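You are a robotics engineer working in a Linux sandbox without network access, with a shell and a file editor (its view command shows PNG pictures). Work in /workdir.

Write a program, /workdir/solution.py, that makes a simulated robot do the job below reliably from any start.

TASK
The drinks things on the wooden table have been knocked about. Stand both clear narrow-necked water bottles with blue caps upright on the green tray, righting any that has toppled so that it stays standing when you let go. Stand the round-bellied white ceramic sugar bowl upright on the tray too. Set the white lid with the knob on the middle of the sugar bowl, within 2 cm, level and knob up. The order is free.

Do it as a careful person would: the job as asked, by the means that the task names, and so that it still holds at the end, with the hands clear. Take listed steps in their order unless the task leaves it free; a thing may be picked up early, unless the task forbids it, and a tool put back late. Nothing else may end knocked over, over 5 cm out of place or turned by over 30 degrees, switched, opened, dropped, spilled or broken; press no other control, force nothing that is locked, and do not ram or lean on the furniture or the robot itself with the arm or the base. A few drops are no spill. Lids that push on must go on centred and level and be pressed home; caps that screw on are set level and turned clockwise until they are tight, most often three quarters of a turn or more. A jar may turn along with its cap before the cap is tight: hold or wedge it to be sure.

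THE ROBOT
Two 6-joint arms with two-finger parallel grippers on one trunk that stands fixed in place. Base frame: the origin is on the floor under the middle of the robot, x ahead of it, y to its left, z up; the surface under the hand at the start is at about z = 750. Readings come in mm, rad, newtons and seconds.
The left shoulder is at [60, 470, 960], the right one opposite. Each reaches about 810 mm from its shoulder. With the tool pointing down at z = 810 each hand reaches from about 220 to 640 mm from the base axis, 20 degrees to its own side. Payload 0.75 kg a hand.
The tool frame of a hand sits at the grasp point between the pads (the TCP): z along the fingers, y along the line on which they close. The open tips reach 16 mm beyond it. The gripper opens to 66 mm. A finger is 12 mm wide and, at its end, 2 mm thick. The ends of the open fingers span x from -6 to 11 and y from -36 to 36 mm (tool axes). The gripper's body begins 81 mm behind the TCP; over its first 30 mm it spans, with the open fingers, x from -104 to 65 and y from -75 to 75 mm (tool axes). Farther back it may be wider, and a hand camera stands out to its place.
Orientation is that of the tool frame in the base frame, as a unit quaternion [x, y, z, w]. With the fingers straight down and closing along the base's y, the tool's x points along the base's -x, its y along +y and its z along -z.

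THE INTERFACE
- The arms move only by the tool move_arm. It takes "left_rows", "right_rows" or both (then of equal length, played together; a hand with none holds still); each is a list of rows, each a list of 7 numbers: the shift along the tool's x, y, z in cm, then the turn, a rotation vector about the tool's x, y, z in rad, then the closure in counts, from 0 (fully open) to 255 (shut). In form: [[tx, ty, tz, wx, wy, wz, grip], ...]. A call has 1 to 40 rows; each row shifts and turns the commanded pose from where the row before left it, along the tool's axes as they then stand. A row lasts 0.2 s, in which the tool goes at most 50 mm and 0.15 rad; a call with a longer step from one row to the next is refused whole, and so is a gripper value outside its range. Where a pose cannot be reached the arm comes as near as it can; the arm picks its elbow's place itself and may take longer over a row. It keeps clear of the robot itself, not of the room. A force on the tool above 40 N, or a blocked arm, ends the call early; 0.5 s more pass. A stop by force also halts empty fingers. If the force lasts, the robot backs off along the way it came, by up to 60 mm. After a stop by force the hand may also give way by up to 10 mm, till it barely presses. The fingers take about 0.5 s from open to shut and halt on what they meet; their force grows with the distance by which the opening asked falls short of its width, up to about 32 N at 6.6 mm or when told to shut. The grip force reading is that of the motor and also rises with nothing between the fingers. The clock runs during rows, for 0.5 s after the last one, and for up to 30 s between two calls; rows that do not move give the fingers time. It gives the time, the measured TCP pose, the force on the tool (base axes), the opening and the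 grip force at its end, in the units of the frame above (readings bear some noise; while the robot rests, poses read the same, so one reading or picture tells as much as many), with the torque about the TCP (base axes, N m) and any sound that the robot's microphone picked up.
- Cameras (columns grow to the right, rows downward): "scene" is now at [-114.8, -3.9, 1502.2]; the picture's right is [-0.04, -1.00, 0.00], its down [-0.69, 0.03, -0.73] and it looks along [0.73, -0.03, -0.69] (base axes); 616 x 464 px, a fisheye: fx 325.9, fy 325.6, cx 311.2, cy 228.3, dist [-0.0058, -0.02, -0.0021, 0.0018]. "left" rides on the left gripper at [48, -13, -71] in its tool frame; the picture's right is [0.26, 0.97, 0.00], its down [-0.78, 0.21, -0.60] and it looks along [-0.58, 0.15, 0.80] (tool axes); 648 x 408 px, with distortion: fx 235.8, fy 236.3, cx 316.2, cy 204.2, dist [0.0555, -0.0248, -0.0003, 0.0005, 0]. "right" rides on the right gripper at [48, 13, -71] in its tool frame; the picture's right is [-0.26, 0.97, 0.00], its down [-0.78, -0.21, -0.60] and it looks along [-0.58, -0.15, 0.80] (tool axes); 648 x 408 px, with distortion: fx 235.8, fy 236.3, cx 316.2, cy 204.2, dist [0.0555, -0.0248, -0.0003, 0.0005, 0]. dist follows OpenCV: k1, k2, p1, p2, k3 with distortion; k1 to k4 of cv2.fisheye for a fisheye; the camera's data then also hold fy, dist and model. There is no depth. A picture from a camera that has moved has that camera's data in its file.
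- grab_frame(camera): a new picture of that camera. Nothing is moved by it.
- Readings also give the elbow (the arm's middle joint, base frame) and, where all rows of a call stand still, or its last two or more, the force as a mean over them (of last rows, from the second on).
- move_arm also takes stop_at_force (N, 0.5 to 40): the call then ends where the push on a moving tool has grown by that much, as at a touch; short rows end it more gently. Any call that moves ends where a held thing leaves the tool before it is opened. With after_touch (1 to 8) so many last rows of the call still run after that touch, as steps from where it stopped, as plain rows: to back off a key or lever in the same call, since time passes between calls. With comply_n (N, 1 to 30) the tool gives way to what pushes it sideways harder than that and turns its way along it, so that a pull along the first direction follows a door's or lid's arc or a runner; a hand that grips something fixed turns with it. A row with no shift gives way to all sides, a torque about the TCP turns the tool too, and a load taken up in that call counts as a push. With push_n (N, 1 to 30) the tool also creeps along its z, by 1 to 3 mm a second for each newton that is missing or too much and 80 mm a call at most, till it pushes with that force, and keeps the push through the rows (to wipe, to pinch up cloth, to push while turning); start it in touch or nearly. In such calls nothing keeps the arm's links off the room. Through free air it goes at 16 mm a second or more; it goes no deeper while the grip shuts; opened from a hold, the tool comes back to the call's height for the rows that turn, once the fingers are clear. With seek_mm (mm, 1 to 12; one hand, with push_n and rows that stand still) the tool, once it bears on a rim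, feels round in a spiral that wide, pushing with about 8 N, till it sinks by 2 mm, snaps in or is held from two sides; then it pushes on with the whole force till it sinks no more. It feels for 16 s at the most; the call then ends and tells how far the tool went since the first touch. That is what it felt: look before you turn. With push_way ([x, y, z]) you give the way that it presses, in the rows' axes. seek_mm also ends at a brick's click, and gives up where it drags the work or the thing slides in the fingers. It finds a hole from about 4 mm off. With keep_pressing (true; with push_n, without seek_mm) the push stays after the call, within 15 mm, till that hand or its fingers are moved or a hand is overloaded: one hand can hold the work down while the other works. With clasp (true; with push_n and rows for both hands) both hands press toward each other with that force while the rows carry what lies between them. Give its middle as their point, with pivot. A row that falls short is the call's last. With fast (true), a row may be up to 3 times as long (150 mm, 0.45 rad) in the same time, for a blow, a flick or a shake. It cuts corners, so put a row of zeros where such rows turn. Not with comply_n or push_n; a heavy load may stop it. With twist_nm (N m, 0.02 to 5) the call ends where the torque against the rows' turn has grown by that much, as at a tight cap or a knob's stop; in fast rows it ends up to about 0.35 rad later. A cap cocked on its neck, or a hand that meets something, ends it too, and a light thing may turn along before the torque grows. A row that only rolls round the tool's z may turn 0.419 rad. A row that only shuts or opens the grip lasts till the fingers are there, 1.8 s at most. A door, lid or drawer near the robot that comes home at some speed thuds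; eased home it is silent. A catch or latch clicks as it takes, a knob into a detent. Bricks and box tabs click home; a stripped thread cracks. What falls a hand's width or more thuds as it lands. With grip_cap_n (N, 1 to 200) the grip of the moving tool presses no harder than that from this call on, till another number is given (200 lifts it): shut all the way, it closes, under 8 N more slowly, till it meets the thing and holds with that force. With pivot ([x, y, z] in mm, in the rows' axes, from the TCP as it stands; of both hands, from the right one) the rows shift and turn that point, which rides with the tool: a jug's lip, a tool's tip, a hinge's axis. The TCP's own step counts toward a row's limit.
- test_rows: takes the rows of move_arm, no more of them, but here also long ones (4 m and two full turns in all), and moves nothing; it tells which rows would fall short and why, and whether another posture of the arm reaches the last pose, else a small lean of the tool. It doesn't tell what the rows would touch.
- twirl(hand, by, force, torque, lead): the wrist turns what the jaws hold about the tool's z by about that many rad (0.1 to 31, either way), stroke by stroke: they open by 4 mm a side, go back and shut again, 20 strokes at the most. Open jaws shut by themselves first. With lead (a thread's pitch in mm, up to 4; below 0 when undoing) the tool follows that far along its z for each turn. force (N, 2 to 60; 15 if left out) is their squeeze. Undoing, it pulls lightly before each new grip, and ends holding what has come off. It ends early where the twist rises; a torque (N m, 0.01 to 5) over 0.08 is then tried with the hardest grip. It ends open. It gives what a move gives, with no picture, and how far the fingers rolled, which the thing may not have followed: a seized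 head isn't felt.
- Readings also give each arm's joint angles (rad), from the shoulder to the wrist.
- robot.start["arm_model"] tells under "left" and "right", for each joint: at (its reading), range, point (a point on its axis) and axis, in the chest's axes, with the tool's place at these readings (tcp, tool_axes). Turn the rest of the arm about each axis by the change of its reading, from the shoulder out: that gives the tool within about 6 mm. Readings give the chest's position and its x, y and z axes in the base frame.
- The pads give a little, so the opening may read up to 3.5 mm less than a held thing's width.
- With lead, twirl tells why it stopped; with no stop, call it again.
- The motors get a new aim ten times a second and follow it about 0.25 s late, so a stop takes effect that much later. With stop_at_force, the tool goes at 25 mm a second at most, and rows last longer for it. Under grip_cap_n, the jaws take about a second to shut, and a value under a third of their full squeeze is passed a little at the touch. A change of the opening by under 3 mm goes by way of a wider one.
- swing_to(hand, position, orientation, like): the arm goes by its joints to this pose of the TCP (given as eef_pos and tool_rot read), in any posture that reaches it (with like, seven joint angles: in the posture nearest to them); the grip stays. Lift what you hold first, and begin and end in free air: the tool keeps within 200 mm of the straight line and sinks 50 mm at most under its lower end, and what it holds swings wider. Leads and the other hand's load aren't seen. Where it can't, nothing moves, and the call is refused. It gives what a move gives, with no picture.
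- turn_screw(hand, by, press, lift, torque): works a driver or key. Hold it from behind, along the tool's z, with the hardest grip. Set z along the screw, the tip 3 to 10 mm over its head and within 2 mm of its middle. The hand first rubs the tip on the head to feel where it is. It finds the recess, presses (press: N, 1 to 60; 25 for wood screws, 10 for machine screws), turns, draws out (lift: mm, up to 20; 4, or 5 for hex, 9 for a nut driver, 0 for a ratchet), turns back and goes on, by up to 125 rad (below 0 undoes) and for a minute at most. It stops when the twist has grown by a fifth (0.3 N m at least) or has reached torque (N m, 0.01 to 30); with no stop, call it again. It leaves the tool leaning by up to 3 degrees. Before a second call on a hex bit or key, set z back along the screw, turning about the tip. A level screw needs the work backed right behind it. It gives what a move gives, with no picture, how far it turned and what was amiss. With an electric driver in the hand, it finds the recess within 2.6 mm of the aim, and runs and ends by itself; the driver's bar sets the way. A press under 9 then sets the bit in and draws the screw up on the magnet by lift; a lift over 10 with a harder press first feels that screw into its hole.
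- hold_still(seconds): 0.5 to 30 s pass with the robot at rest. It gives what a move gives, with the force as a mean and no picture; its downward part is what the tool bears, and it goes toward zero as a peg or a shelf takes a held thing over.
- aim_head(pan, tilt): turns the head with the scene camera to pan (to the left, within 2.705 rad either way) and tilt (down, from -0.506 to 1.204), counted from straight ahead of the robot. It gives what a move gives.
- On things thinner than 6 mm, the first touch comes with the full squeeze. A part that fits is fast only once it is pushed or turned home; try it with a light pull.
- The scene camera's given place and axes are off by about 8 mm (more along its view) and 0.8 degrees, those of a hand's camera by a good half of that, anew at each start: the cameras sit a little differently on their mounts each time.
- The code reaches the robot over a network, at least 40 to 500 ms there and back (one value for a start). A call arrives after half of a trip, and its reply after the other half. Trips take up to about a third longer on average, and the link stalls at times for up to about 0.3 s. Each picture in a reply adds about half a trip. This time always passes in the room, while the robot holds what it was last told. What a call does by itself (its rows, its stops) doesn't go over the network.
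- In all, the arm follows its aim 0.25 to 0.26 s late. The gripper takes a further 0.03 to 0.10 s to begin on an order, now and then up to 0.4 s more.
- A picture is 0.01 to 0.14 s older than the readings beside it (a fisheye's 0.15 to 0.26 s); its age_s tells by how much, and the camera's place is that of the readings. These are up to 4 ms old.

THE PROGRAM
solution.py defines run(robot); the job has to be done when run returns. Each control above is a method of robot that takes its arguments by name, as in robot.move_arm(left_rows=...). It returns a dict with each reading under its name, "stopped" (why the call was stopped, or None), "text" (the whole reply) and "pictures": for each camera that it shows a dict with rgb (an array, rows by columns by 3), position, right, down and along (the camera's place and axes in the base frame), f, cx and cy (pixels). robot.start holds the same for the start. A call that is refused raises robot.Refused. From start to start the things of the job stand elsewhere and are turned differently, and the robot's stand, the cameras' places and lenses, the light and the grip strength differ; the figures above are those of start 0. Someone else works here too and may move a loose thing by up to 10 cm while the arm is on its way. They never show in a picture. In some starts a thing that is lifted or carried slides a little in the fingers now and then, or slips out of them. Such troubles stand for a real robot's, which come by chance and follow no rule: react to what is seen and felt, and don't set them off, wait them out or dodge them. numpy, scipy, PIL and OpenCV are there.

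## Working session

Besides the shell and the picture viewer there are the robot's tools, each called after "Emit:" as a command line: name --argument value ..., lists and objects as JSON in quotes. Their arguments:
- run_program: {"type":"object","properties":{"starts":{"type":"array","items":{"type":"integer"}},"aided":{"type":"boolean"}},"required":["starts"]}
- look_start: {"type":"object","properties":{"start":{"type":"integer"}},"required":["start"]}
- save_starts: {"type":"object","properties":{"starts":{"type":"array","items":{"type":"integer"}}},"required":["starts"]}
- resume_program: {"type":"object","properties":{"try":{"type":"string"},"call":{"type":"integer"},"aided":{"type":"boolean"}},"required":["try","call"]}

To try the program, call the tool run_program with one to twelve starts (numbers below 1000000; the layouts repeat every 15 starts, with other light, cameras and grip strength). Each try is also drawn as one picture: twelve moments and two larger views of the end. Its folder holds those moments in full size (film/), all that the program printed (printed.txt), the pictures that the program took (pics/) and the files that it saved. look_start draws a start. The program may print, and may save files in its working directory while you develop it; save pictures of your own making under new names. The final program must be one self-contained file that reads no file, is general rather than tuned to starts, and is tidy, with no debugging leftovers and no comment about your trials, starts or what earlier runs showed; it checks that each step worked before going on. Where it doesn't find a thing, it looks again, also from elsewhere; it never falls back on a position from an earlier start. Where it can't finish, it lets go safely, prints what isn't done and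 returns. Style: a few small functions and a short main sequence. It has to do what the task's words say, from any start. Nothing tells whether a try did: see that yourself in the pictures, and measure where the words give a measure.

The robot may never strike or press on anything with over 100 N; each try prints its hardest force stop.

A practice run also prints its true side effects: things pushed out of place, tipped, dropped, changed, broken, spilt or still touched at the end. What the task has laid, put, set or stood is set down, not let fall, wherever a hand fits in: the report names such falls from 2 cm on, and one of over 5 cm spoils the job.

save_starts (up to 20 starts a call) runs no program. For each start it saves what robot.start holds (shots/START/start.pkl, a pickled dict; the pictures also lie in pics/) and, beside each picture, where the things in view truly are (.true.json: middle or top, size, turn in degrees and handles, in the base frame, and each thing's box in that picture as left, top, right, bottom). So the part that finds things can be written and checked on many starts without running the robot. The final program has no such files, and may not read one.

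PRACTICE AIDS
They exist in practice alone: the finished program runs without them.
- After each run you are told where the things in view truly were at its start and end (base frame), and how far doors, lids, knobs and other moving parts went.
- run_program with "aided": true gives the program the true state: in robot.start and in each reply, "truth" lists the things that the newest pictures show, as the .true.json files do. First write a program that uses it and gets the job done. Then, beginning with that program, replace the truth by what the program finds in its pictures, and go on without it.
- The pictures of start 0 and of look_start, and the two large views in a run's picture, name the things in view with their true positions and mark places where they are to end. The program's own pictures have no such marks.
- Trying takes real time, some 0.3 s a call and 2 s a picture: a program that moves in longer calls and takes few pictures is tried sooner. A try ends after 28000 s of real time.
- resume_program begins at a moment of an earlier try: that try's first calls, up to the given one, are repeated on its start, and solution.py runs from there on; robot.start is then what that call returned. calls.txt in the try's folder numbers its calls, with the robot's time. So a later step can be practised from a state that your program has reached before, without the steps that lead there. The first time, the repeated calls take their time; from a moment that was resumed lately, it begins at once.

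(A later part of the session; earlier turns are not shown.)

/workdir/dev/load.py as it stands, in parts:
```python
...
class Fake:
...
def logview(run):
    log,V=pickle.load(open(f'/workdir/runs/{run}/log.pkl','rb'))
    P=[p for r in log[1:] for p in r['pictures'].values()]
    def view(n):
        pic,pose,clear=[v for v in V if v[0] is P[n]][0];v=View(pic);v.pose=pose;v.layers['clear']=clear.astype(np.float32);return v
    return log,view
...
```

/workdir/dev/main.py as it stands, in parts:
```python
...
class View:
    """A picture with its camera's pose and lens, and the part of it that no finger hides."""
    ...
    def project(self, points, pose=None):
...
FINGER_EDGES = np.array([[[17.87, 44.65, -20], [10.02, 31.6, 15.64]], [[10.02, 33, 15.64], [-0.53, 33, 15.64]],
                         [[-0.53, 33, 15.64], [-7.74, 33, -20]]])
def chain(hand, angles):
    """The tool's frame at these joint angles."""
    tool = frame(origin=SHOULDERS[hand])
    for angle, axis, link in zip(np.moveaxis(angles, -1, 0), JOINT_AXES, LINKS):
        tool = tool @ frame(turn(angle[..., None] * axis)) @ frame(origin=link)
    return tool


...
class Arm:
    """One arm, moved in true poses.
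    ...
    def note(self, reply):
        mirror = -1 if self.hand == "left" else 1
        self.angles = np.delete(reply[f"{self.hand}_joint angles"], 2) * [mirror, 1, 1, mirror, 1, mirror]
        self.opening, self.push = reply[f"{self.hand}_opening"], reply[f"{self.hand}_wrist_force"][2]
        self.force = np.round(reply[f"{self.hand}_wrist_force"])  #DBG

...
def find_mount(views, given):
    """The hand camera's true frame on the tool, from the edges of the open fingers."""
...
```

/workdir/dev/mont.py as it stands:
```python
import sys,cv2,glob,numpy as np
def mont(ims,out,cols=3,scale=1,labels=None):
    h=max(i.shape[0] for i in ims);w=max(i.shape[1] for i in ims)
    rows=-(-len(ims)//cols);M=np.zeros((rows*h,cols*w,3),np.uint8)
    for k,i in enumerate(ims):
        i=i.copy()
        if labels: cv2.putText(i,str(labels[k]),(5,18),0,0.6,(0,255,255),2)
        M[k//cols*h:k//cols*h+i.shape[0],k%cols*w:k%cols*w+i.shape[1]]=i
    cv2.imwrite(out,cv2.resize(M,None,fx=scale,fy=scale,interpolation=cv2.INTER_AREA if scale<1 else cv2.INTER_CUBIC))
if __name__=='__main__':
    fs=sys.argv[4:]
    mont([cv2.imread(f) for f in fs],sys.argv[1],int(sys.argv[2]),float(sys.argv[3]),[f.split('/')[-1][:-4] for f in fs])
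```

```bash
cd /workdir; cat src/g_scene.py src/h_plan.py
```

```text
# ---------------------------------------------------------------- the table

MARGIN = np.hypot(*grid(range(-2, 3), range(-2, 3)).T) < 2.3  # the cells within about 10 mm of a cell
DECK_EDGE, DECK, GAP = 187.0, 45.0, 10.0  # the robot's deck stands over the table; the gap before it is shunned
CLUTTER = (120.0, 55.0)  # its height is not known: keep above the first if there is a way, else above the second


def cells(points):
    """The cells of the table's grid under these points."""
    i = np.clip(np.round((points[..., 0] - TABLE_X[0]) / 5).astype(int), 0, len(TABLE_X) - 1)
    return i, np.clip(np.round((points[..., 1] - TABLE_Y[0]) / 5).astype(int), 0, len(TABLE_Y) - 1)


class Scene:
    """What is where on the table."""

    def __init__(self, view, wood):
        self.view, self.wood = view, wood
        self.tray, self.bowl, self.lid, self.bottles = None, None, None, []
        self.add(view)

    def add(self, view):
        """Take from a view what is not known yet."""
        self.tray = self.tray or find_tray(view)
        bowl, lid = find_china(view)
        if self.bowl is None and bowl:
            self.bowl, self.lid = bowl, best(filter(None, (self.lid, lid)))
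        self.lid = self.lid or lid
        for bottle in find_bottles(view):
            if len(self.bottles) < 2 and not any(explains(view, known, bottle.at) for known in self.bottles):
                self.bottles.append(bottle)

    def recall(self, things):
        """Take these things to be where they were, if they have stayed hidden."""
        for thing in things:
            if thing.kind != "bottle":
                setattr(self, thing.kind, getattr(self, thing.kind) or thing)
            elif len(self.bottles) < 2 and all(distances(thing.at, found.at) > 30 for found in self.bottles):
                self.bottles.append(thing)

    def perch(self):
        """A bowl or lid that seems to lie in the tray's rim leans on it."""
        for thing in filter(None, (self.bowl, self.lid) if self.tray else ()):
            if -15 < self.inset(thing.at) < 50:
                thing.at[2] = max(thing.at[2], TABLE + TRAY_RIM / 2)

    @property
    def things(self):
        return [thing for thing in (self.bowl, self.lid, *self.bottles) if thing]

    @property
    def missing(self):
        found = {"the tray": self.tray, "the bowl": self.bowl, "the lid": self.lid, "a bottle": self.bottles[1:]}
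        return [name for name in found if not found[name]]

    def inset(self, places):
        """How far inside the tray's outer edge these places lie."""
        return (TRAY_HALF - abs((places - self.tray.at) @ self.tray.pose[:3, :2])).min(-1)

    def on_tray(self, thing):
        return self.tray is not None and thing.upright and self.inset(thing.at) > 55

    def heights(self, without, clutter_height):
        """The height over the table of all but one thing, widened by a margin.

        What is neither wood, tray nor a thing of the job is clutter."""
        view, places = View(self.view.picture), table_grid(0)
        view.pose = self.view.pose
        for points in [thing.body.reshape(-1, 3) for thing in self.things] + [apply(self.tray.pose, SHAPES["tray"])]:
            view.hide(points)
        table = hull_mask(places.shape[:2], np.argwhere(bare_wood(view))) & (places[..., 0] > 195)
        seen = ndimage.binary_erosion(table & (view.read("clear", view.project(places)) > 0.99))
        clutter = ndimage.binary_opening(seen & ~bare_wood(view) & ~self.wood, iterations=2)
        heights = np.select([table, places[..., 0] < DECK_EDGE, places[..., 0] < 280], [0, DECK, GAP], clutter_height)
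        heights = np.where(ndimage.binary_dilation(clutter), clutter_height, heights)
        heights = np.where(self.inset(places) > 30, TRAY_FLOOR, np.where(self.inset(places) > 0, TRAY_RIM, heights))
        for body in (thing.body for thing in self.things if thing is not without):
            for piece in np.concatenate([body[:-1], body[1:]], 1):
                under = hull_mask(heights.shape, np.stack(cells(piece), -1))
                heights = np.maximum(heights, under * (piece[:, 2].max() - TABLE))
        return ndimage.maximum_filter(heights, footprint=MARGIN)


def survey(head, arms, unmoved=()):
    """Look the table over, and look again from elsewhere while something is missing."""
    scene = Scene(head.look(), head.wood)
    for arm in arms[::-1]:
        for pose in VIEWPOINTS[arm.hand]:
            if scene.missing:
                print("  missing", scene.missing)  #DBG
                arm.travel(np.array(pose))
                scene.add(arm.look())
        arm.travel(PARKED)
    scene.recall(unmoved)
    scene.perch()
    print("survey", *[f"{t.kind}{t.at.round().astype(int).tolist()}{t.score:.2f}" for t in [scene.tray] + scene.things if t])  #DBG
    return scene


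# ---------------------------------------------------------------- planning

STANDOFF, CLEARANCE = 90.0, 17.0
LIFTING_REACH = 630.0  # from farther off the shoulder hardly lifts a full bottle
WRIST = np.vstack([grid([30, 68], [-30, 30], [-64]).reshape(-1, 3),
                   grid(np.linspace(-104, 65, 5), np.linspace(-75, 75, 5), [-81, -120]).reshape(-1, 3),
                   grid([-50, 0, 50], [-50, 0, 50], [-165, -210, -250]).reshape(-1, 3)])


@dataclass
class Pinch:
    """How a kind of thing is held."""
    height: float  # of the pinched part over the thing's origin
    point: tuple  # where that part lies in the tool's frame
    opening: float  # of the fingers on the way in and out
    widths: tuple  # between which the fingers halt on it
    pitches: tuple  # to be tried in this order

    @property
    def hand(self):
        """Points on the open hand, in the tool's frame."""
        finger = FINGER + [0, self.opening / 2, 0]
        return np.vstack([finger, finger * [1, -1, 1], WRIST])


PINCHES = {
    "bowl": Pinch(BOWL_HEIGHT - 14, (4, 0, 4), 36, (1, 14), (0.52, 0.35, 0.7, 0.9)),
    "lid": Pinch(KNOB, (4, 0, 9), 50, (8, 26), (0.49, 0.58, 0.4, 0.7)),
    "bottle": Pinch(-1.5, (4, 0, 2), 58, (20, 36), (1.05, 0.8, 1.3, 1.55, 0.6, 0.25, 0, 0.5)),
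}
WALL_RADIUS, WALL_LEAN = 38.5, 0.22


@dataclass(frozen=True)
class Grasp:
    arm: Arm
    pitch: float
    side: int  # which of the bowl's walls is pinched; 0 for other things

    def pose(self, thing):
        pinch, (x, y, _) = PINCHES[thing.kind], thing.at - SHOULDERS[self.arm.hand]
        axis = thing.axis @ turn(UP * np.arctan2(y, x)) @ turn([0, np.pi - self.pitch, 0])
        roll = np.arctan2(-axis[1], -axis[0]) + np.arcsin(self.side * WALL_LEAN / (np.hypot(*axis[:2]) + 1e-9))
        roll = np.clip(roll, -2.9, 2.9)
        axis = axis @ turn(UP * roll)
        origin = pinch.point - pinch.height * axis - self.side * WALL_RADIUS * unit([0, 1, 0] - axis[1] * axis)
        return pose_for(self.arm.hand, origin, thing.at, self.pitch, roll)

    def held(self, thing):
        """The thing in the tool's frame."""
        return thing.within(np.linalg.inv(chain(self.arm.hand, joints(self.pose(thing)))))


def depth(hand, poses, points, heights):
    """How far the deepest of these tool points lies under the heights, in each pose."""
    points = apply(chain(hand, joints(poses)), points)
    return (heights[cells(points)] + TABLE - points[..., 2]).max(-1)


def accessible(hand, kind, poses, heights):
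    """Whether the open hand gets into these poses and out again; a straight wrist can't be steered there."""
    way = np.array([backed(poses, distance) for distance in np.linspace(0, STANDOFF, 4)])
    bent = abs(joints(way)[..., 4]) > 0.08
    return (reachable(way) & bent & (depth(hand, way, PINCHES[kind].hand, heights) < -3)).all(0)


def upright_poses(hand, held, places):
    """The poses in which a held thing stands upright on these places."""
    x, y, z = held.axis
    return pose_for(hand, held.foot, places, np.arccos(-z), np.arctan2(y, -x))


def laden(held):
    """Points on the hand and on its load, in the tool's frame."""
    return np.vstack([held.body.reshape(-1, 3), PINCHES[held.kind].hand])


def swing(hand, held, start, places):
    """The paths that raise a lying bottle while its foot slides over the table to these places."""
    foot, end = held.within(chain(hand, joints(start))).foot, upright_poses(hand, held, places[0])
    steps = zip(np.linspace(foot + 0 * places, places, 31), np.linspace(start, end, 31))
    paths = np.stack([pose_for(hand, held.foot, feet, *pose[3:]) for feet, pose in steps], 1)
    return lifted(paths, TABLE - apply(chain(hand, joints(paths)), held.body[0])[..., 2].min(-1))


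def goal_places(scene, thing, server):
    """The places where a thing may end, and their worth: apart from other things and the rim, near the arm."""
    if thing.kind == "lid":
        return scene.bowl.at[None] + UP * LID_SEAT, np.zeros(1)
    places = table_grid(TRAY_FLOOR)[::2, ::2]
    places = places[scene.inset(places) > 70]
    gaps = [distances(places, other.at) for other in scene.things if other is not thing]
    room = np.min([np.full(len(places), 135), *gaps], 0) + np.minimum(scene.inset(places), 90)
    out_of_the_way = 0.25 * distances(places, thing.at) * (thing.kind == "bottle")
    return places, room + out_of_the_way - 0.4 * distances(places, SHOULDERS[server])


def relay_places(thing, server, heights):
    """Free places from which the serving arm can take a thing, and their worth."""
    places = (table_grid(0) + heights[..., None] * UP)[::2, ::2]
    room = 5 * ndimage.distance_transform_edt(heights <= TRAY_FLOOR)[::2, ::2]
    reach = distances(places, SHOULDERS[server])
    good = (room > 40) & (reach > 300) & ((reach < LIFTING_REACH - 25) | (places[..., 2] > TABLE))
    return places[good], (np.minimum(room, 75) - 0.1 * reach - 0.1 * distances(places, thing.foot))[good]


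def grasps(arm, thing, heights):
    """The ways in which an arm can take a thing so that it can stand it upright."""
    for pitch in PINCHES[thing.kind].pitches:
        for side in (1, -1) if thing.kind == "bowl" else (0,):
            grasp = Grasp(arm, pitch, side)
            pose, tip = grasp.pose(thing), -grasp.held(thing).axis[2]
            liftable = thing.kind != "bottle" or (-0.3 < tip < 0.85 and pose[1] < LIFTING_REACH)
            if liftable and accessible(arm.hand, thing.kind, pose, heights):
                yield grasp


def rate_places(grasp, thing, places, heights):
    """What it costs to stand a thing on each place with this grasp; infinite where that can't be done."""
    hand, held = grasp.arm.hand, grasp.held(thing)
    poses, costs = upright_poses(hand, held, places), np.zeros(len(places))
    free = (depth(hand, poses, held.body.reshape(-1, 3), heights) < 1) | (places[:, 2] > TABLE + TRAY_RIM)
    good = free & accessible(hand, thing.kind, poses, heights)
    if not thing.upright and good.any():
        paths = swing(hand, held, grasp.pose(thing), places[good])[:, 2::2]
        costs[good] = np.where(reachable(paths), 3 * depth(hand, paths, laden(held), heights), np.inf).mean(1)
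    return np.where(good, costs, np.inf)


def plan(scene, arms, thing, heights, failed):
    """A grasp and a place for a thing, or None. A grasp that has failed is shunned, and not tried a third time.

    The arm nearer to the tray serves it. What it can't reach, or what lies, is first stood where it can."""
    server, helper = sorted(arms, key=lambda arm: distances(scene.tray.at, SHOULDERS[arm.hand]))
    goals, relays = goal_places(scene, thing, server.hand), relay_places(thing, server.hand, heights)
    for arm, (places, worth) in ((server, goals if thing.upright else relays), (helper, relays)):
        options = []
        for rank, grasp in enumerate(grasps(arm, thing, heights)):
            if (failures := failed.count(grasp)) < 2:
                values = worth - rate_places(grasp, thing, places, heights) - 8 * rank - 12 * failures
                options += [(value, grasp, place) for value, place in zip(values, places) if value > -np.inf]
        if options:
            return max(options, key=lambda option: option[0])[1:]
    return None


def route(places, costs, start, goal):
    """The cheapest way between two points over a grid of places, smoothed."""
    first, last = (np.unravel_index(distances(places, point).argmin(), costs.shape) for point in (start, goal))
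    moves = np.array([(i, j) for i in (-1, 0, 1) for j in (-1, 0, 1) if i or j])
    totals = np.full(costs.shape, np.inf)
    totals[last] = 0
    for _ in range(sum(costs.shape)):
        options = np.array([np.roll(totals, -move, (0, 1)) + costs * np.hypot(*move) for move in moves])
        totals = np.minimum(totals, options.min(0))
    way = [first]
    while way[-1] != last:
        way.append(tuple((way[-1] + moves[options[:, way[-1][0], way[-1][1]].argmin()]) % costs.shape))
    smooth = ndimage.gaussian_filter1d([places[cell] for cell in way], 1.5, axis=0, mode="nearest")
    return np.vstack([[*start[:2], TABLE], smooth[1:-1], [*goal[:2], TABLE]])


def ramped(lifts):
    """Heights along a path that are no lower than these, with ramps to and from each step."""
    return ndimage.grey_dilation(lifts, structure=-6.0 * np.maximum(abs(np.arange(-12, 13)) - 1, 0))


def low_path(arm, held, place, heights):
    """The way to a place that keeps an upright load nearest to the table."""
    places, points, start = table_grid(0)[::2, ::2], laden(held), held.within(arm.tool).foot
    poses = upright_poses(arm.hand, held, places)
    depths = np.array([depth(arm.hand, row, points, heights) for row in poses])
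    risks = (depths / TRAY_RIM) ** 2 + 100 * ~reachable(lifted(poses, CLEARANCE))
    way = route(places, 1 + risks + ndimage.gaussian_filter(risks, 1.2), start, place)
    path = upright_poses(arm.hand, held, way)
    lifts = np.where(distances(way, start) > 25, depth(arm.hand, path, points, heights), heights[cells(start)])
    print("  path: lift", lifts.max().round(), "unreachable", (~reachable(path)).sum(), "n", len(path))  #DBG
    return lifted(path, ramped(lifts) + CLEARANCE)
```

```bash
cd /workdir; cat src/i_handle.py src/j_main.py; cat dev/load.py; cat dev/mk.sh; ls dev; ls runs/023_start305 runs/023_start305/pics | head -60
```

```text
# ---------------------------------------------------------------- handling

def sight(arm, thing, radius):
    """The thing as the hand's camera sees it, within this radius of where it is expected."""
    found = find_near(arm.look(), thing, radius)
    print("  see", thing.kind, found and f"{found.at - thing.at} {found.score:.2f} {found.axis * 57}", "err", arm.error.round(1))  #DBG
    if found is None:
        raise Trouble(f"the {thing.kind} is not where it was")
    return found


def check_hold(arm, thing):
    least, most = PINCHES[thing.kind].widths
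    if not least < arm.opening < most:
        raise Trouble(f"the {thing.kind} is not in the {arm.hand} hand")


def pick(grasp, thing):
    """Home in on a thing by the hand's camera and take it; returns it in the tool's frame."""
    arm = grasp.arm
    arm.set_fingers(PINCHES[thing.kind].opening)
    arm.travel(backed(grasp.pose(thing), STANDOFF))
    for distance, radius in ((STANDOFF, 25), (40, 10), (0, 5)):
        arm.move(backed(grasp.pose(thing), distance), speed=15)
        arm.settle()
        thing = sight(arm, thing, radius)
    arm.move(grasp.pose(thing))
    arm.settle()
    arm.trail, arm.sag = [], 0.0
    arm.set_fingers(0)
    print("  gripped", arm.opening, "err", arm.error.round(1))  #DBG
    check_hold(arm, thing)
    return grasp.held(thing)


def bowl_sag(view, bowl, pinch):
    """How much lower the held bowl hangs than it should: as it slides in the fingers, it also droops."""
    china = np.where((view.layers["wood"] < 0.06) & (view.layers["green"] < 15), 1, -1) * view.layers["clear"]
    points, hinge = apply(bowl.pose, SHAPES["bowl"]) - pinch, unit(np.cross(UP, bowl.at - pinch))
    options = [(points - slide * UP) @ turn(0.012 * slide * hinge).T for slide in range(0, 30, 2)]
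    seen = max(options, key=lambda option: china[view.covered(pinch + option)].sum())
    return points[:, 2].min() - seen[:, 2].min()


def carry(arm, held, path):
    """Follow a path piece by piece, watching the load and making up for its sag."""
    arm.move(path[0], speed=10)
    arm.settle(within=4)
    for piece in [path[:1], *np.array_split(path[1:], (len(path) + 1) // 3)]:
        arm.follow(lifted(piece, arm.sag))
        check_hold(arm, held)
        if held.kind == "bowl":
            arm.sag = bowl_sag(arm.look(), held.within(arm.tool), arm.tool[:3, 3])
        print("    carry", arm.opening, arm.error.round(1), "F", arm.force, "D", stretch(arm.pose)[0].round(), "sag", round(arm.sag))  #DBG


def pivoted(view, held, tool):
    """A held bottle as the view shows it, for it may have pivoted between the pads."""
    turns = turn(np.outer(np.radians(np.arange(-40, 41)), [0, 1, 0])) @ held.pose[:3, :3]
    contrast = label_contrast(view, held.within(tool).at, turns[:, :, 2] @ tool[:3, :3].T)
    print("  pivot", contrast.argmax() - 40, contrast.max().round(), contrast[40].round())  #DBG
    return replace(held, pose=frame(turns[contrast.argmax()], held.at)) if contrast.max() > 40 else held


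def right_up(head, arm, held, place, heights):
    """Raise a lying bottle on its foot till it hangs upright over a place; returns it as it is held then."""
    path = swing(arm.hand, held, arm.pose, place[None])[0]
    lifts = depth(arm.hand, path, held.body[0], np.minimum(heights, TRAY_RIM))
    carry(arm, held, lifted(path, ramped(lifts) + 4))
    for _ in range(3):
        arm.move(lifted(upright_poses(arm.hand, held, place), CLEARANCE), speed=10)
        seen = pivoted(head.look(), held, arm.tool)
        if seen.axis @ held.axis > np.cos(0.1):
            return held
        held = seen
    raise Trouble("the bottle does not hang upright")


def check_tray(view, tray):
    found = find_tray(view)
    print("  tray", found and f"{found.at - tray.at} {found.score:.2f}", fit(view, tray, ON_TABLE).score)  #DBG
    if found and distances(found.at, tray.at) > 20 and found.score > fit(view, tray, ON_TABLE).score:
        raise Trouble("the tray is not where it was")


def aim_lid(arm, held, bowl, heights):
    """Bring the lid beside the bowl, where the camera sees both, then over it; returns the pose that seats it."""
    outward = unit((bowl.at - SHOULDERS[arm.hand]) * [1, 1, 0])
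    sides = bowl.at + UP * (LID_SEAT + 25) - 20 * outward + np.outer([-103, 103], np.cross(UP, outward))
    poses = upright_poses(arm.hand, held, sides)
    lifts = np.maximum(depth(arm.hand, poses, laden(held), heights) + CLEARANCE, 0)
    side = (distances(sides, arm.tool[:3, 3]) + 20 * lifts).argmin()
    carry(arm, held, low_path(arm, held, sides[side], heights))
    arm.move(lifted(poses[side], lifts[side]), speed=15)
    arm.settle(within=3)
    view = arm.look()
    lid = fit(view, held.within(arm.tool), [3, 3, 3, 0.08, 0.08, 0])
    view.hide(lid.body.reshape(-1, 3))
    bowl = find_near(view, bowl, 25)
    print("  lid in hand", (lid.at - held.within(arm.tool).at).round(1), lid.axis * 57, round(lid.score, 2), "bowl", bowl and f"{bowl.at} {bowl.score:.2f}")  #DBG
    if bowl is None:
        raise Trouble("the bowl is not where it was")
    seat = upright_poses(arm.hand, lid.within(np.linalg.inv(arm.tool)), bowl.at + UP * LID_SEAT)
    arm.move(lifted(seat, 22 + lifts[side]), speed=15)
    return seat


def set_down(arm):
    """Lower the hand till what it holds bears on something, and take the pressure off."""
    lags = []
    while arm.holding and arm.pose[2] > TABLE and arm.push < 17 and (len(lags) < 4 or lags[-1] - lags[-4] < 9):
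        arm.steer(lifted(arm.pose, -4)[None])
        lags.append(arm.error[2])
    print("    down", np.array(lags), arm.error)  #DBG
    arm.steer(arm.reached[None])


def let_go(arm, opening):
    """Open the fingers gently."""
    arm.set_fingers(max(arm.opening - 2, 0))
    arm.set_fingers(min(arm.opening + 12, OPEN), rows=3)
    arm.set_fingers(opening)
    print("    released", arm.error)  #DBG


def lower_to(arm, pose):
    arm.move(lifted(pose, 14 + arm.sag), speed=10)
    arm.settle()
    set_down(arm)


def leave(arm, held):
    check_hold(arm, held)
    let_go(arm, PINCHES[held.kind].opening)
    arm.move(backed(lifted(arm.pose, 3), STANDOFF), speed=12)


def put_lid_on(arm, held, scene, heights):
    """Seat the lid. While it stays up on the rim, it is tried at the points of a spiral."""
    seat = aim_lid(arm, held, scene.bowl, heights)
    for n in range(12):
        radius, angle = 2.3 * np.sqrt(n), 2.4 * n
        lower_to(arm, seat + [radius * np.sin(angle) / seat[1], radius * np.cos(angle) - 0.5, -1.5, 0, 0])
        print("    over seat", (arm.pose[2] - seat[2]).round(1))  #DBG
        if arm.pose[2] < seat[2] + 4.5:
            break
    else:
        raise Trouble("the lid does not go into the bowl")
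    leave(arm, held)
    if sight(arm, Thing("lid", frame(origin=scene.bowl.at + UP * LID_SEAT)), 25).axis[2] < np.cos(0.09):
        raise Trouble("the lid does not lie level")


def move_thing(head, scene, thing, heights, grasp, place):
    """Pick a thing up, bring it upright to its place and set it down there."""
    arm = grasp.arm
    print(f"move {thing.kind} {arm.hand} pitch {grasp.pitch} side {grasp.side} to {place.round()}")  #DBG
    held = pick(grasp, thing)
    if place[2] > TABLE + TRAY_RIM:
        return put_lid_on(arm, held, scene, heights)
    if thing.upright:
        carry(arm, held, low_path(arm, held, place, heights))
    else:
        held = right_up(head, arm, held, place, heights)
    check_tray(head.look(), scene.tray)
    lower_to(arm, upright_poses(arm.hand, held, place))
    leave(arm, held)


def withdraw(arm):
    """Take back what the hand still holds, let go of it, and park."""
    if arm.holding:
        with suppress(Trouble):
            arm.follow(lifted(np.array([arm.pose, *arm.trail[::-1]]), arm.sag))
        with suppress(Trouble):
            set_down(arm)
    with suppress(Trouble):
        if arm.grip == 255:
            let_go(arm, min(arm.opening + 30, OPEN))
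        arm.travel(PARKED)
        arm.set_fingers(OPEN)


# ---------------------------------------------------------------- the job

ROUNDS = 24


def undone(scene, failed):
    """The things that are not in their places yet, in the order to take them in."""
    things = [scene.bowl] if scene.bowl and not scene.on_tray(scene.bowl) else []
    if scene.lid and (failed["lid"] or not scene.bowl or distances(scene.lid.at, scene.bowl.at) > 20):
        things.append(scene.lid)
    bottles = [bottle for bottle in scene.bottles if not scene.on_tray(bottle)]
    return things + sorted(bottles, key=lambda bottle: not bottle.upright)


def next_move(scene, arms, failed):
    """The first thing that can be moved, with the heights round it, a grasp and a place; or None."""
    for thing in undone(scene, failed) if scene.tray else ():
        if thing is not scene.lid or (scene.bowl and scene.on_tray(scene.bowl)):
            for heights in (scene.heights(thing, clutter) for clutter in CLUTTER):
                if found := plan(scene, arms, thing, heights, failed[thing.kind]):
                    return thing, heights, *found
    return None


def tidy_table(head, arms):
    """Move one thing after the other, with a new survey after each; returns what is not done."""
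    failed = {kind: [] for kind in PINCHES}  # the grasps that have failed since a move of that kind worked
    scene = survey(head, arms)
    for _ in range(ROUNDS):
        if not (move := next_move(scene, arms, failed)):
            break
        thing, _, grasp, _ = move
        try:
            move_thing(head, scene, *move)
            failed[thing.kind].clear()
        except Trouble as trouble:
            print(f"Trying again: {trouble}")
            failed[thing.kind].append(grasp)
        withdraw(grasp.arm)
        scene = survey(head, arms, [other for other in (scene.tray, *scene.things) if other is not thing])
    return ([f"{name} was not found" for name in scene.missing]
            + [f"the {thing.kind} at {thing.at.round()} is not in its place" for thing in undone(scene, failed)])


def run(robot):
    head, arms = Head(robot), [Arm(robot, "left"), Arm(robot, "right")]
    try:
        calibrate(head, arms)
        faults = tidy_table(head, arms)
    except Trouble as trouble:
        faults = [trouble]
    for fault in faults:
        print(f"Not done: {fault}")
import sys,pickle,glob,time,warnings; sys.path.insert(0,'/workdir/dev'); warnings.simplefilter('ignore')
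from main import *
from mont import mont
np.set_printoptions(precision=1,suppress=True,linewidth=200)
class Fake:
    def grab_frame(s,camera): return s.next
def load(f):
    log=pickle.load(open(f,'rb'));rb=Fake();rb.start=log[0]
    arms={h:Arm(rb,h) for h in SHOULDERS};shots=[]
    for r in log[1:]:
        if 'left_eef_pos' in r:
            for a in arms.values(): a.note(r)
        for h in r['pictures']:
            if h=='scene': ov=View(r['pictures'][h]);truth=r['truth']
            else: rb.next=r;shots.append((arms[h],arms[h].angles,arms[h].snap()))
    for a in arms.values():
        S=[s for s in shots if s[0] is a]
        a.mount=find_mount([s[2] for s in S],np.linalg.inv(chain(a.hand,S[0][1]))@S[0][2].pose)
        for _,q,v in S: a.place_view(v,q)
    things=[find_tray(ov),*find_china(ov),*find_bottles(ov)]
    adjust(ov,things,shots)
    return ov,shots,arms,truth
def logview(run):
    log,V=pickle.load(open(f'/workdir/runs/{run}/log.pkl','rb'))
    P=[p for r in log[1:] for p in r['pictures'].values()]
    def view(n):
        pic,pose,clear=[v for v in V if v[0] is P[n]][0];v=View(pic);v.pose=pose;v.layers['clear']=clear.astype(np.float32);return v
    return log,view
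def draw(v,things,scale=1,reach=None):
    im=v.picture['rgb'][...,::-1].copy();im[...,2][v.layers['clear']==0]+=40;im=cv2.resize(im,None,fx=scale,fy=scale)
    for t in things:
        for p in v.project(apply(t.pose,outline(v,SHAPES[t.kind],t.pose)[0])): cv2.circle(im,tuple(((p+.5)*scale-.5).round().astype(int)),1,(0,0,255),-1)
        if reach:
            for p in trace_thing(v,t,reach).pixels: cv2.circle(im,tuple(((p+.5)*scale-.5).round().astype(int)),1,(0,255,0),-1)
    return im
#!/bin/bash
cd /workdir; cat src/[a-z]_*.py > dev/main.py
if [ "$1" = final ]; then grep -v '#DBG' dev/main.py > solution.py; else cat dev/main.py dev/hook.py > solution.py; fi
__pycache__
bundle.py
bundle2.py
bundle3.py
err_004_start0.pkl
err_004_start15.pkl
err_004_start30.pkl
exp_drop.py
exp_sag.py
exp_slide.py
final_v1.py
fing.pkl
fing.py
fric.py
hook.py
joints.py
kin.py
lab.py
layouts.py
load.py
main.py
mk.sh
mont.py
pics.py
sub.py
t_bot.py
t_cal.py
t_china.py
t_china2.py
t_china3.py
t_china4.py
t_dbg.py
t_deck.py
t_down.py
t_fit.py
t_lid.py
t_mc.py
t_miss.py
t_off.py
t_plan.py
t_plan2.py
t_rim.py
t_sag.py
t_show.py
t_slid.py
t_survey.py
t_tilt.py
t_tray.py
torq.py
vis.py
runs/023_start305:
calls.txt
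film
film.png
log.pkl
out.txt
pics
printed.txt
solution.py

runs/023_start305/pics:
000_left.json
000_left.png
000_right.json
000_right.png
000_scene.json
000_scene.png
010_scene.json
010_scene.png
014_left.json
014_left.png
019_left.json
019_left.png
027_left.json
027_left.png
036_right.json
036_right.png
041_right.json
041_right.png
049_right.json
049_right.png
056_scene.json
056_scene.png
066_left.json
066_left.png
068_left.json
068_left.png
071_left.json
071_left.png
078_left.json
078_left.png
080_left.json
080_left.png
082_left.json
082_left.png
085_left.json
085_left.png
087_left.json
087_left.png
089_left.json
089_left.png
091_left.json
091_left.png
093_left.json
093_left.png
096_left.json
096_left.png
098_left.json
098_left.png
1000_left.json
```

```bash
cd /workdir; cat dev/hook.py; sed -n 95,175p runs/023_start305/calls.txt | cut -c1-220
```

```text
_run = run
SPOIL, EARLY = [], []
def run(robot):
    import pickle, traceback
    np.set_printoptions(precision=1, suppress=True, linewidth=200)
    log = [robot.start]
    class Rec:
        start = robot.start; Refused = robot.Refused
        def probe(s, arm, held):
            if 'truth' not in robot.start: return
            r = s.grab_frame(camera='scene'); r['probe'] = (arm.hand, arm.tool, held.pose, HEAD[0].error); arm.look()
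        def spoil(s, bowl):
            return replace(bowl, pose=frame(origin=bowl.at + SPOIL.pop(0))) if SPOIL else bowl
        def early(s): return EARLY.pop(0) if EARLY else False
        def __getattr__(s, name):
            def call(**kw):
                r = getattr(robot, name)(**kw); r['call'] = (name, kw); log.append(r); return r
            return call
    views, HEAD = [], []
    hinit = Head.__init__
    def hspy(s, r): hinit(s, r); HEAD.append(s)
    Head.__init__ = hspy
    init = View.__init__
    def slim(keep):
        for i, v in enumerate(views[:max(len(views) - keep, 0)]):
            if isinstance(v, View) and (len(views) > 20 or not keep): views[i] = (v.picture, v.pose, v.layers['clear'] > .5)
    def spy(s, picture): init(s, picture); views.append(s); slim(6)
    View.__init__ = spy
    import sys; real = sys.stdout; sys.stdout = open('out.txt', 'w', buffering=1)
    try: _run(Rec())
    except Exception: traceback.print_exc(file=sys.stdout)
    finally:
        sys.stdout.close(); sys.stdout = real
        T = open('out.txt').read().splitlines(); print('moves', [l.split()[1][:4] + l.split()[2][0] for l in T if l.startswith('move')], *[l[:90] for l in T if l[:1].isupper()], sep='|')
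        slim(0); V = views
        pickle.dump((log, V), open('log.pkl', 'wb'))
95 215.7 s move_arm
96 216.5 s move_arm
97 219.1 s move_arm
98 223.9 s move_arm
99 232.8 s move_arm
100 234.3 s move_arm
101 235.3 s move_arm
102 236.4 s aim_head
103 236.6 s grab_frame
104 238.9 s move_arm
105 247.5 s move_arm
106 249.7 s move_arm
107 255.0 s move_arm
108 256.0 s move_arm
109 257.0 s move_arm
110 258.0 s move_arm
111 259.1 s move_arm
112 260.1 s move_arm
113 261.1 s move_arm
114 261.2 s grab_frame
115 263.1 s move_arm
116 264.2 s move_arm
117 265.2 s move_arm
118 266.2 s move_arm
119 267.2 s move_arm
120 268.2 s move_arm
121 269.3 s move_arm
122 269.4 s grab_frame
123 271.5 s move_arm
124 272.5 s move_arm
125 272.6 s grab_frame
126 273.9 s move_arm
127 275.0 s move_arm
128 275.8 s move_arm
129 278.2 s move_arm
130 279.3 s move_arm
131 285.3 s move_arm
132 293.9 s move_arm
133 296.9 s move_arm
134 298.0 s move_arm
135 299.1 s aim_head
136 299.2 s grab_frame
137 301.5 s move_arm
138 310.1 s move_arm
139 311.9 s move_arm
140 317.4 s move_arm
141 318.4 s move_arm
142 319.4 s move_arm
143 320.4 s move_arm
144 321.5 s move_arm
145 321.6 s grab_frame
146 324.1 s move_arm
147 324.2 s grab_frame
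148 326.3 s move_arm
149 326.4 s grab_frame
150 327.5 s move_arm
151 328.6 s move_arm
152 329.4 s move_arm
153 331.4 s move_arm
154 332.4 s move_arm
155 338.3 s move_arm
156 346.9 s move_arm
157 348.9 s move_arm
158 350.0 s move_arm
159 351.1 s aim_head
160 351.2 s grab_frame
161 353.5 s move_arm
162 362.1 s move_arm
163 364.1 s move_arm
164 368.8 s move_arm
165 369.8 s move_arm
166 370.8 s move_arm
167 371.9 s move_arm
168 372.9 s move_arm
169 373.9 s move_arm
170 374.9 s move_arm
171 376.0 s move_arm
172 377.0 s move_arm
173 378.0 s move_arm
174 378.1 s grab_frame
175 380.0 s move_arm
```

```bash
cd /workdir; ls runs/023_start305/pics | grep png | sort -n | sed -n 20,45p | tr '\n' ' '; cat > dev/t_305.py <<'E'
from load import *
log,view=logview('023_start305')
P=[(i,r,h) for i,r in enumerate(log) if i for h in r['pictures']]
for n,(i,r,h) in enumerate(P[:45]): print(n,i,h,r['call'][0],r.get('left_opening'))
E
cd dev; python t_305.py | head -60
```

```text
089_left.png 091_left.png 093_left.png 096_left.png 098_left.png 100_scene.png 126_scene.png 138_left.png 147_left.png 150_left.png 163_scene.png 173_left.png 175_left.png 177_left.png 189_scene.png 204_left.png 208_left.png 210_left.png 225_scene.png 231_right.png 238_right.png 248_right.png 261_scene.png 283_scene.png 296_left.png 301_left.png 0 7 scene grab_frame None
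1 10 left grab_frame None
2 14 left grab_frame None
3 20 left grab_frame None
4 26 right grab_frame None
5 30 right grab_frame None
6 36 right grab_frame None
7 41 scene grab_frame None
8 49 left grab_frame None
9 51 left grab_frame None
10 54 left grab_frame None
11 60 left grab_frame None
12 62 left grab_frame None
13 64 left grab_frame None
14 66 left grab_frame None
15 68 left grab_frame None
16 70 left grab_frame None
17 72 left grab_frame None
18 74 left grab_frame None
19 76 left grab_frame None
20 78 left grab_frame None
21 80 scene grab_frame None
22 103 scene grab_frame None
23 114 left grab_frame None
24 122 left grab_frame None
25 125 left grab_frame None
26 136 scene grab_frame None
27 145 left grab_frame None
28 147 left grab_frame None
29 149 left grab_frame None
30 160 scene grab_frame None
31 174 left grab_frame None
32 178 left grab_frame None
33 180 left grab_frame None
34 193 scene grab_frame None
35 199 right grab_frame None
36 205 right grab_frame None
37 215 right grab_frame None
38 227 scene grab_frame None
39 248 scene grab_frame None
40 261 left grab_frame None
41 265 left grab_frame None
42 268 left grab_frame None
43 279 scene grab_frame None
44 285 left grab_frame None
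```

```bash
cd /workdir; cat > dev/t_305.py <<'E'
from load import *
log,view=logview('023_start305')
P=[(i,r,h) for i,r in enumerate(log) if i for h in r['pictures']]
ims=[]
for n in (23,24,25,35,36,37):
    v=view(n); r=P[n][1]
    tr=[t for t in r.get('truth',[]) if 'lid' in str(t)]
    print(n,tr)
    im=v.picture['rgb'][...,::-1].copy(); im[...,2][v.layers['clear']==0]+=40
    cv2.imwrite(f'/workdir/v/a{n}.png',im); ims.append(im)
cv2.imwrite('/workdir/v/a.png',np.vstack([np.hstack(ims[:3]),np.hstack(ims[3:])]))
for i in range(123,131): print(i,log[i]['call'][0],log[i].get('left_opening'),log[i].get('left_grasp_force'),log[i].get('left_eef_pos'),log[i].get('left_wrist_force'))
E
cd dev; python t_305.py | cut -c1-600
```

```text
23 [{'name': 'sugar bowl lid', 'centre': [351.0, 48.0, 768.0], 'size': [78.0, 78.0, 36.0], 'yaw': -90.0, 'tilt': 0, 'foot_top_z': [750.0, 786.0], 'handles': [[351.0, 48.0, 782.0]]}, {'name': 'lid', 'centre': [331.0, -347.0, 960.0], 'size': [32.0, 32.0, 13.0], 'yaw': -165.0, 'tilt': 0, 'foot_top_z': [953.0, 966.0]}, {'name': 'lid', 'centre': [343.0, -203.0, 782.0], 'size': [32.0, 32.0, 13.0], 'yaw': 1.0, 'tilt': 90, 'foot_top_z': [761.0, 803.0]}, {'name': 'cup lid', 'centre': [478.0, -240.0, 765.0], 'size': [94.0, 93.0, 19.0], 'yaw': -68.0, 'tilt': 0, 'foot_top_z': [755.0, 774.0]}, {'name': 'cu
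24 [{'name': 'sugar bowl lid', 'centre': [351.0, 48.0, 768.0], 'size': [78.0, 78.0, 36.0], 'yaw': -90.0, 'tilt': 0, 'foot_top_z': [750.0, 786.0], 'handles': [[351.0, 48.0, 782.0]]}, {'name': 'lid', 'centre': [331.0, -347.0, 960.0], 'size': [32.0, 32.0, 13.0], 'yaw': -165.0, 'tilt': 0, 'foot_top_z': [953.0, 966.0]}, {'name': 'lid', 'centre': [343.0, -203.0, 782.0], 'size': [32.0, 32.0, 13.0], 'yaw': 1.0, 'tilt': 90, 'foot_top_z': [761.0, 803.0]}, {'name': 'cup lid', 'centre': [478.0, -240.0, 765.0], 'size': [94.0, 93.0, 19.0], 'yaw': -68.0, 'tilt': 0, 'foot_top_z': [755.0, 774.0]}, {'name': 'cu
25 [{'name': 'sugar bowl lid', 'centre': [351.0, 48.0, 768.0], 'size': [78.0, 78.0, 36.0], 'yaw': -90.0, 'tilt': 0, 'foot_top_z': [750.0, 786.0], 'handles': [[351.0, 48.0, 782.0]]}, {'name': 'lid', 'centre': [331.0, -347.0, 960.0], 'size': [32.0, 32.0, 13.0], 'yaw': -165.0, 'tilt': 0, 'foot_top_z': [953.0, 966.0]}, {'name': 'lid', 'centre': [343.0, -203.0, 782.0], 'size': [32.0, 32.0, 13.0], 'yaw': 1.0, 'tilt': 90, 'foot_top_z': [761.0, 803.0]}, {'name': 'cup lid', 'centre': [478.0, -240.0, 765.0], 'size': [94.0, 93.0, 19.0], 'yaw': -68.0, 'tilt': 0, 'foot_top_z': [755.0, 774.0]}, {'name': 'cu
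35 [{'name': 'sugar bowl lid', 'centre': [380.0, 40.0, 768.0], 'size': [78.0, 78.0, 36.0], 'yaw': -80.0, 'tilt': 0, 'foot_top_z': [750.0, 786.0], 'handles': [[380.0, 40.0, 782.0]]}, {'name': 'cup lid', 'centre': [478.0, -240.0, 765.0], 'size': [94.0, 93.0, 19.0], 'yaw': -68.0, 'tilt': 0, 'foot_top_z': [755.0, 774.0]}, {'name': 'cup lid', 'centre': [478.0, -240.0, 759.0], 'size': [94.0, 93.0, 19.0], 'yaw': 75.0, 'tilt': 0, 'foot_top_z': [750.0, 769.0]}, {'name': 'small basket lid', 'centre': [500.0, 696.0, 1036.0], 'size': [240.0, 170.0, 8.0], 'yaw': -88.0, 'tilt': 0, 'foot_top_z': [1032.0, 104
36 [{'name': 'sugar bowl lid', 'centre': [380.0, 40.0, 768.0], 'size': [78.0, 78.0, 36.0], 'yaw': -80.0, 'tilt': 0, 'foot_top_z': [750.0, 786.0], 'handles': [[380.0, 40.0, 782.0]]}, {'name': 'cup lid', 'centre': [478.0, -240.0, 765.0], 'size': [94.0, 93.0, 19.0], 'yaw': -68.0, 'tilt': 0, 'foot_top_z': [755.0, 774.0]}, {'name': 'cup lid', 'centre': [478.0, -240.0, 759.0], 'size': [94.0, 93.0, 19.0], 'yaw': 75.0, 'tilt': 0, 'foot_top_z': [750.0, 769.0]}, {'name': 'cup lid', 'centre': [609.0, -183.0, 765.0], 'size': [94.0, 93.0, 19.0], 'yaw': -143.0, 'tilt': 0, 'foot_top_z': [755.0, 774.0]}, {'na
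37 [{'name': 'sugar bowl lid', 'centre': [380.0, 40.0, 768.0], 'size': [78.0, 78.0, 36.0], 'yaw': -80.0, 'tilt': 0, 'foot_top_z': [750.0, 786.0], 'handles': [[380.0, 40.0, 782.0]]}, {'name': 'cup lid', 'centre': [478.0, -240.0, 765.0], 'size': [94.0, 93.0, 19.0], 'yaw': -68.0, 'tilt': 0, 'foot_top_z': [755.0, 774.0]}, {'name': 'cup lid', 'centre': [478.0, -240.0, 759.0], 'size': [94.0, 93.0, 19.0], 'yaw': 75.0, 'tilt': 0, 'foot_top_z': [750.0, 769.0]}, {'name': 'cup lid', 'centre': [609.0, -183.0, 765.0], 'size': [94.0, 93.0, 19.0], 'yaw': -143.0, 'tilt': 0, 'foot_top_z': [755.0, 774.0]}, {'na
123 move_arm 50.1 0.0 [342.4, 58.9, 797.0] [-7.1, 12.2, 5.3]
124 move_arm 50.1 0.1 [344.5, 57.6, 797.7] [-7.6, 12.4, 4.7]
125 grab_frame None None None None
126 move_arm 50.1 0.1 [344.0, 56.9, 798.1] [4.6, -6.6, -7.4]
127 move_arm 0.0 16.6 [344.8, 56.1, 800.8] [6.5, -9.9, -3.8]
128 move_arm 0.0 15.6 [344.7, 56.2, 800.8] [6.8, -8.0, -4.1]
129 move_arm 11.8 0.1 [344.5, 57.1, 800.4] [1.5, 0.0, 0.6]
130 move_arm 29.9 0.0 [344.0, 57.1, 800.2] [-1.0, 1.8, 0.8]
```

View /workdir/v/a.png

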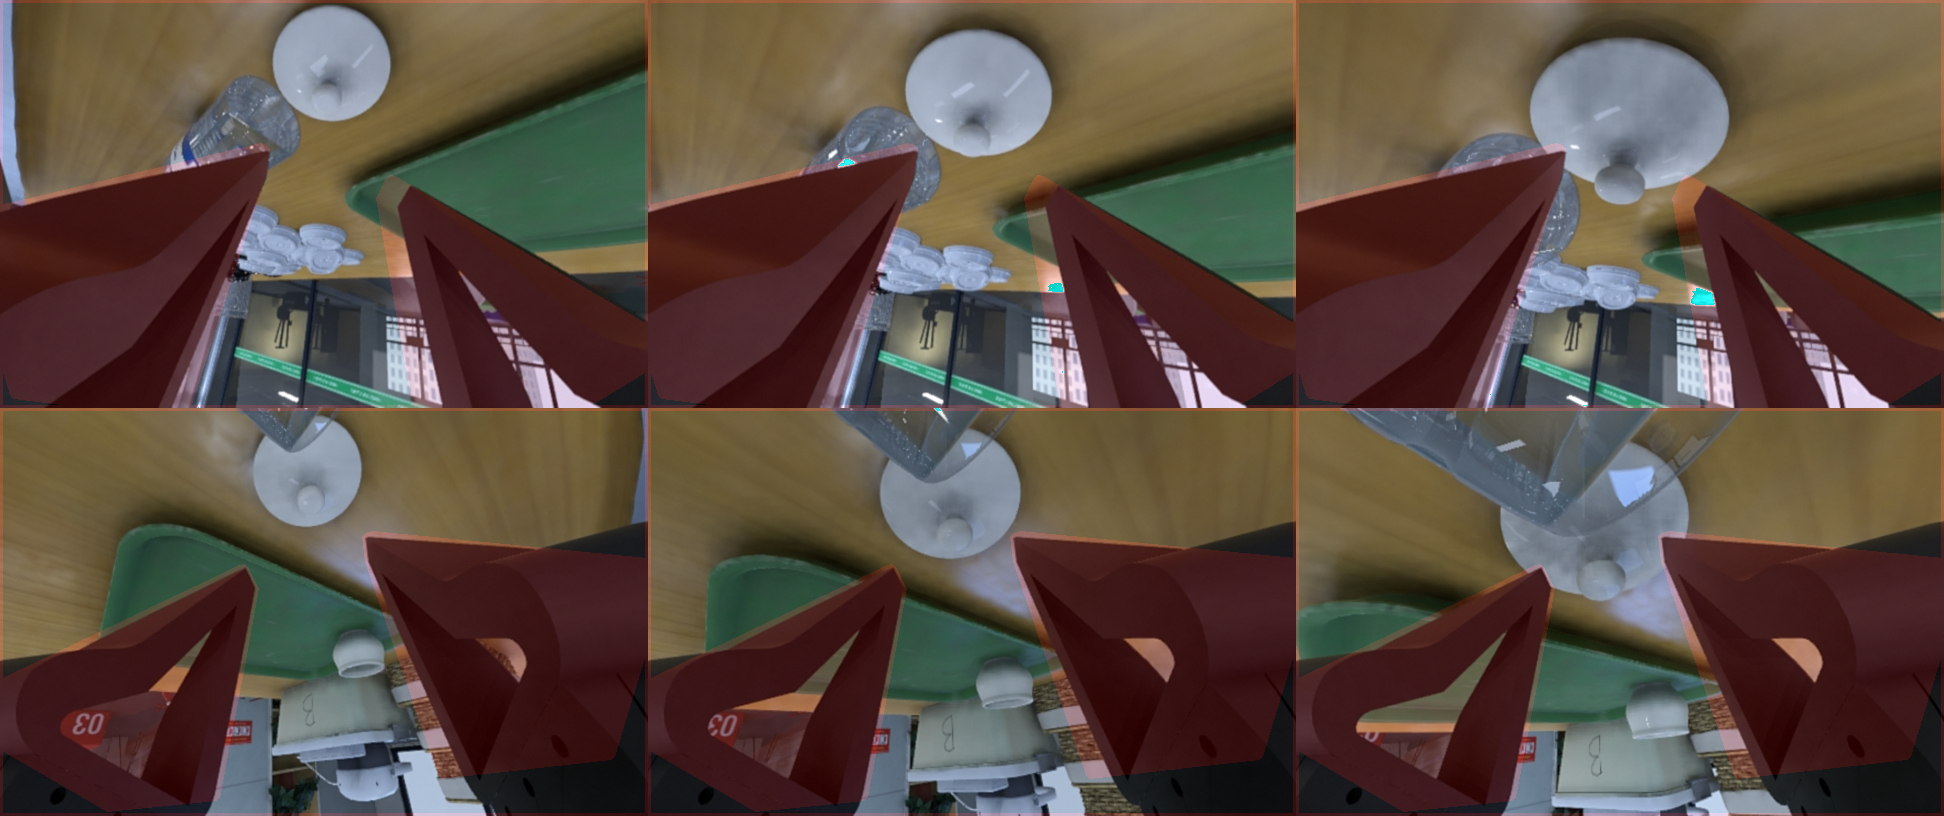

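```bash
cd /workdir; cat > dev/t_305b.py <<'E'
from load import *
log,view=logview('023_start305')
P=[(i,r,h) for i,r in enumerate(log) if i for h in r['pictures']]
rb=Fake();rb.start=log[0]
out=[]
for hand,ns in (('left',(1,2,3)),('right',(4,5,6))):
    a=Arm(rb,hand); i=P[ns[-1]][0]; a.note(log[i-1])
    views=[View(P[n][1]['pictures'][hand]) for n in ns]
    given=np.linalg.inv(chain(hand,a.angles))@views[-1].pose
    m=find_mount(views,given)
    d=np.linalg.inv(given)@m
    print(hand,d[:3,3],np.degrees(Rotation.from_matrix(d[:3,:3]).as_rotvec()))
    dark=np.mean([v.layers['dark'] for v in views],0)
    im=cv2.cvtColor(cv2.normalize(dark,None,0,255,cv2.NORM_MINMAX).astype(np.uint8),cv2.COLOR_GRAY2BGR)
    edges = np.vstack([FINGER_EDGES[:, ::-1], FINGER_EDGES * [1, -1, 1]])
    for pose,c in ((given,(0,255,0)),(m,(0,0,255))):
        for e in edges:
            px=views[0].project(np.linspace(*e,12),pose)
            for p in px: cv2.circle(im,tuple(p.round().astype(int)),1,c,-1)
    out.append(np.hstack([im]+[v.picture['rgb'][...,::-1] for v in views[:2]]))
cv2.imwrite('/workdir/v/a.png',np.vstack(out))
E
cd dev; python t_305b.py | cut -c1-600
```

```text
left [-2.6 -3.4 -0.4] [ 0.1 -0.1 -0.1]
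right [ 2.7  3.9 -1.2] [-0.1  0.1  0.1]
```

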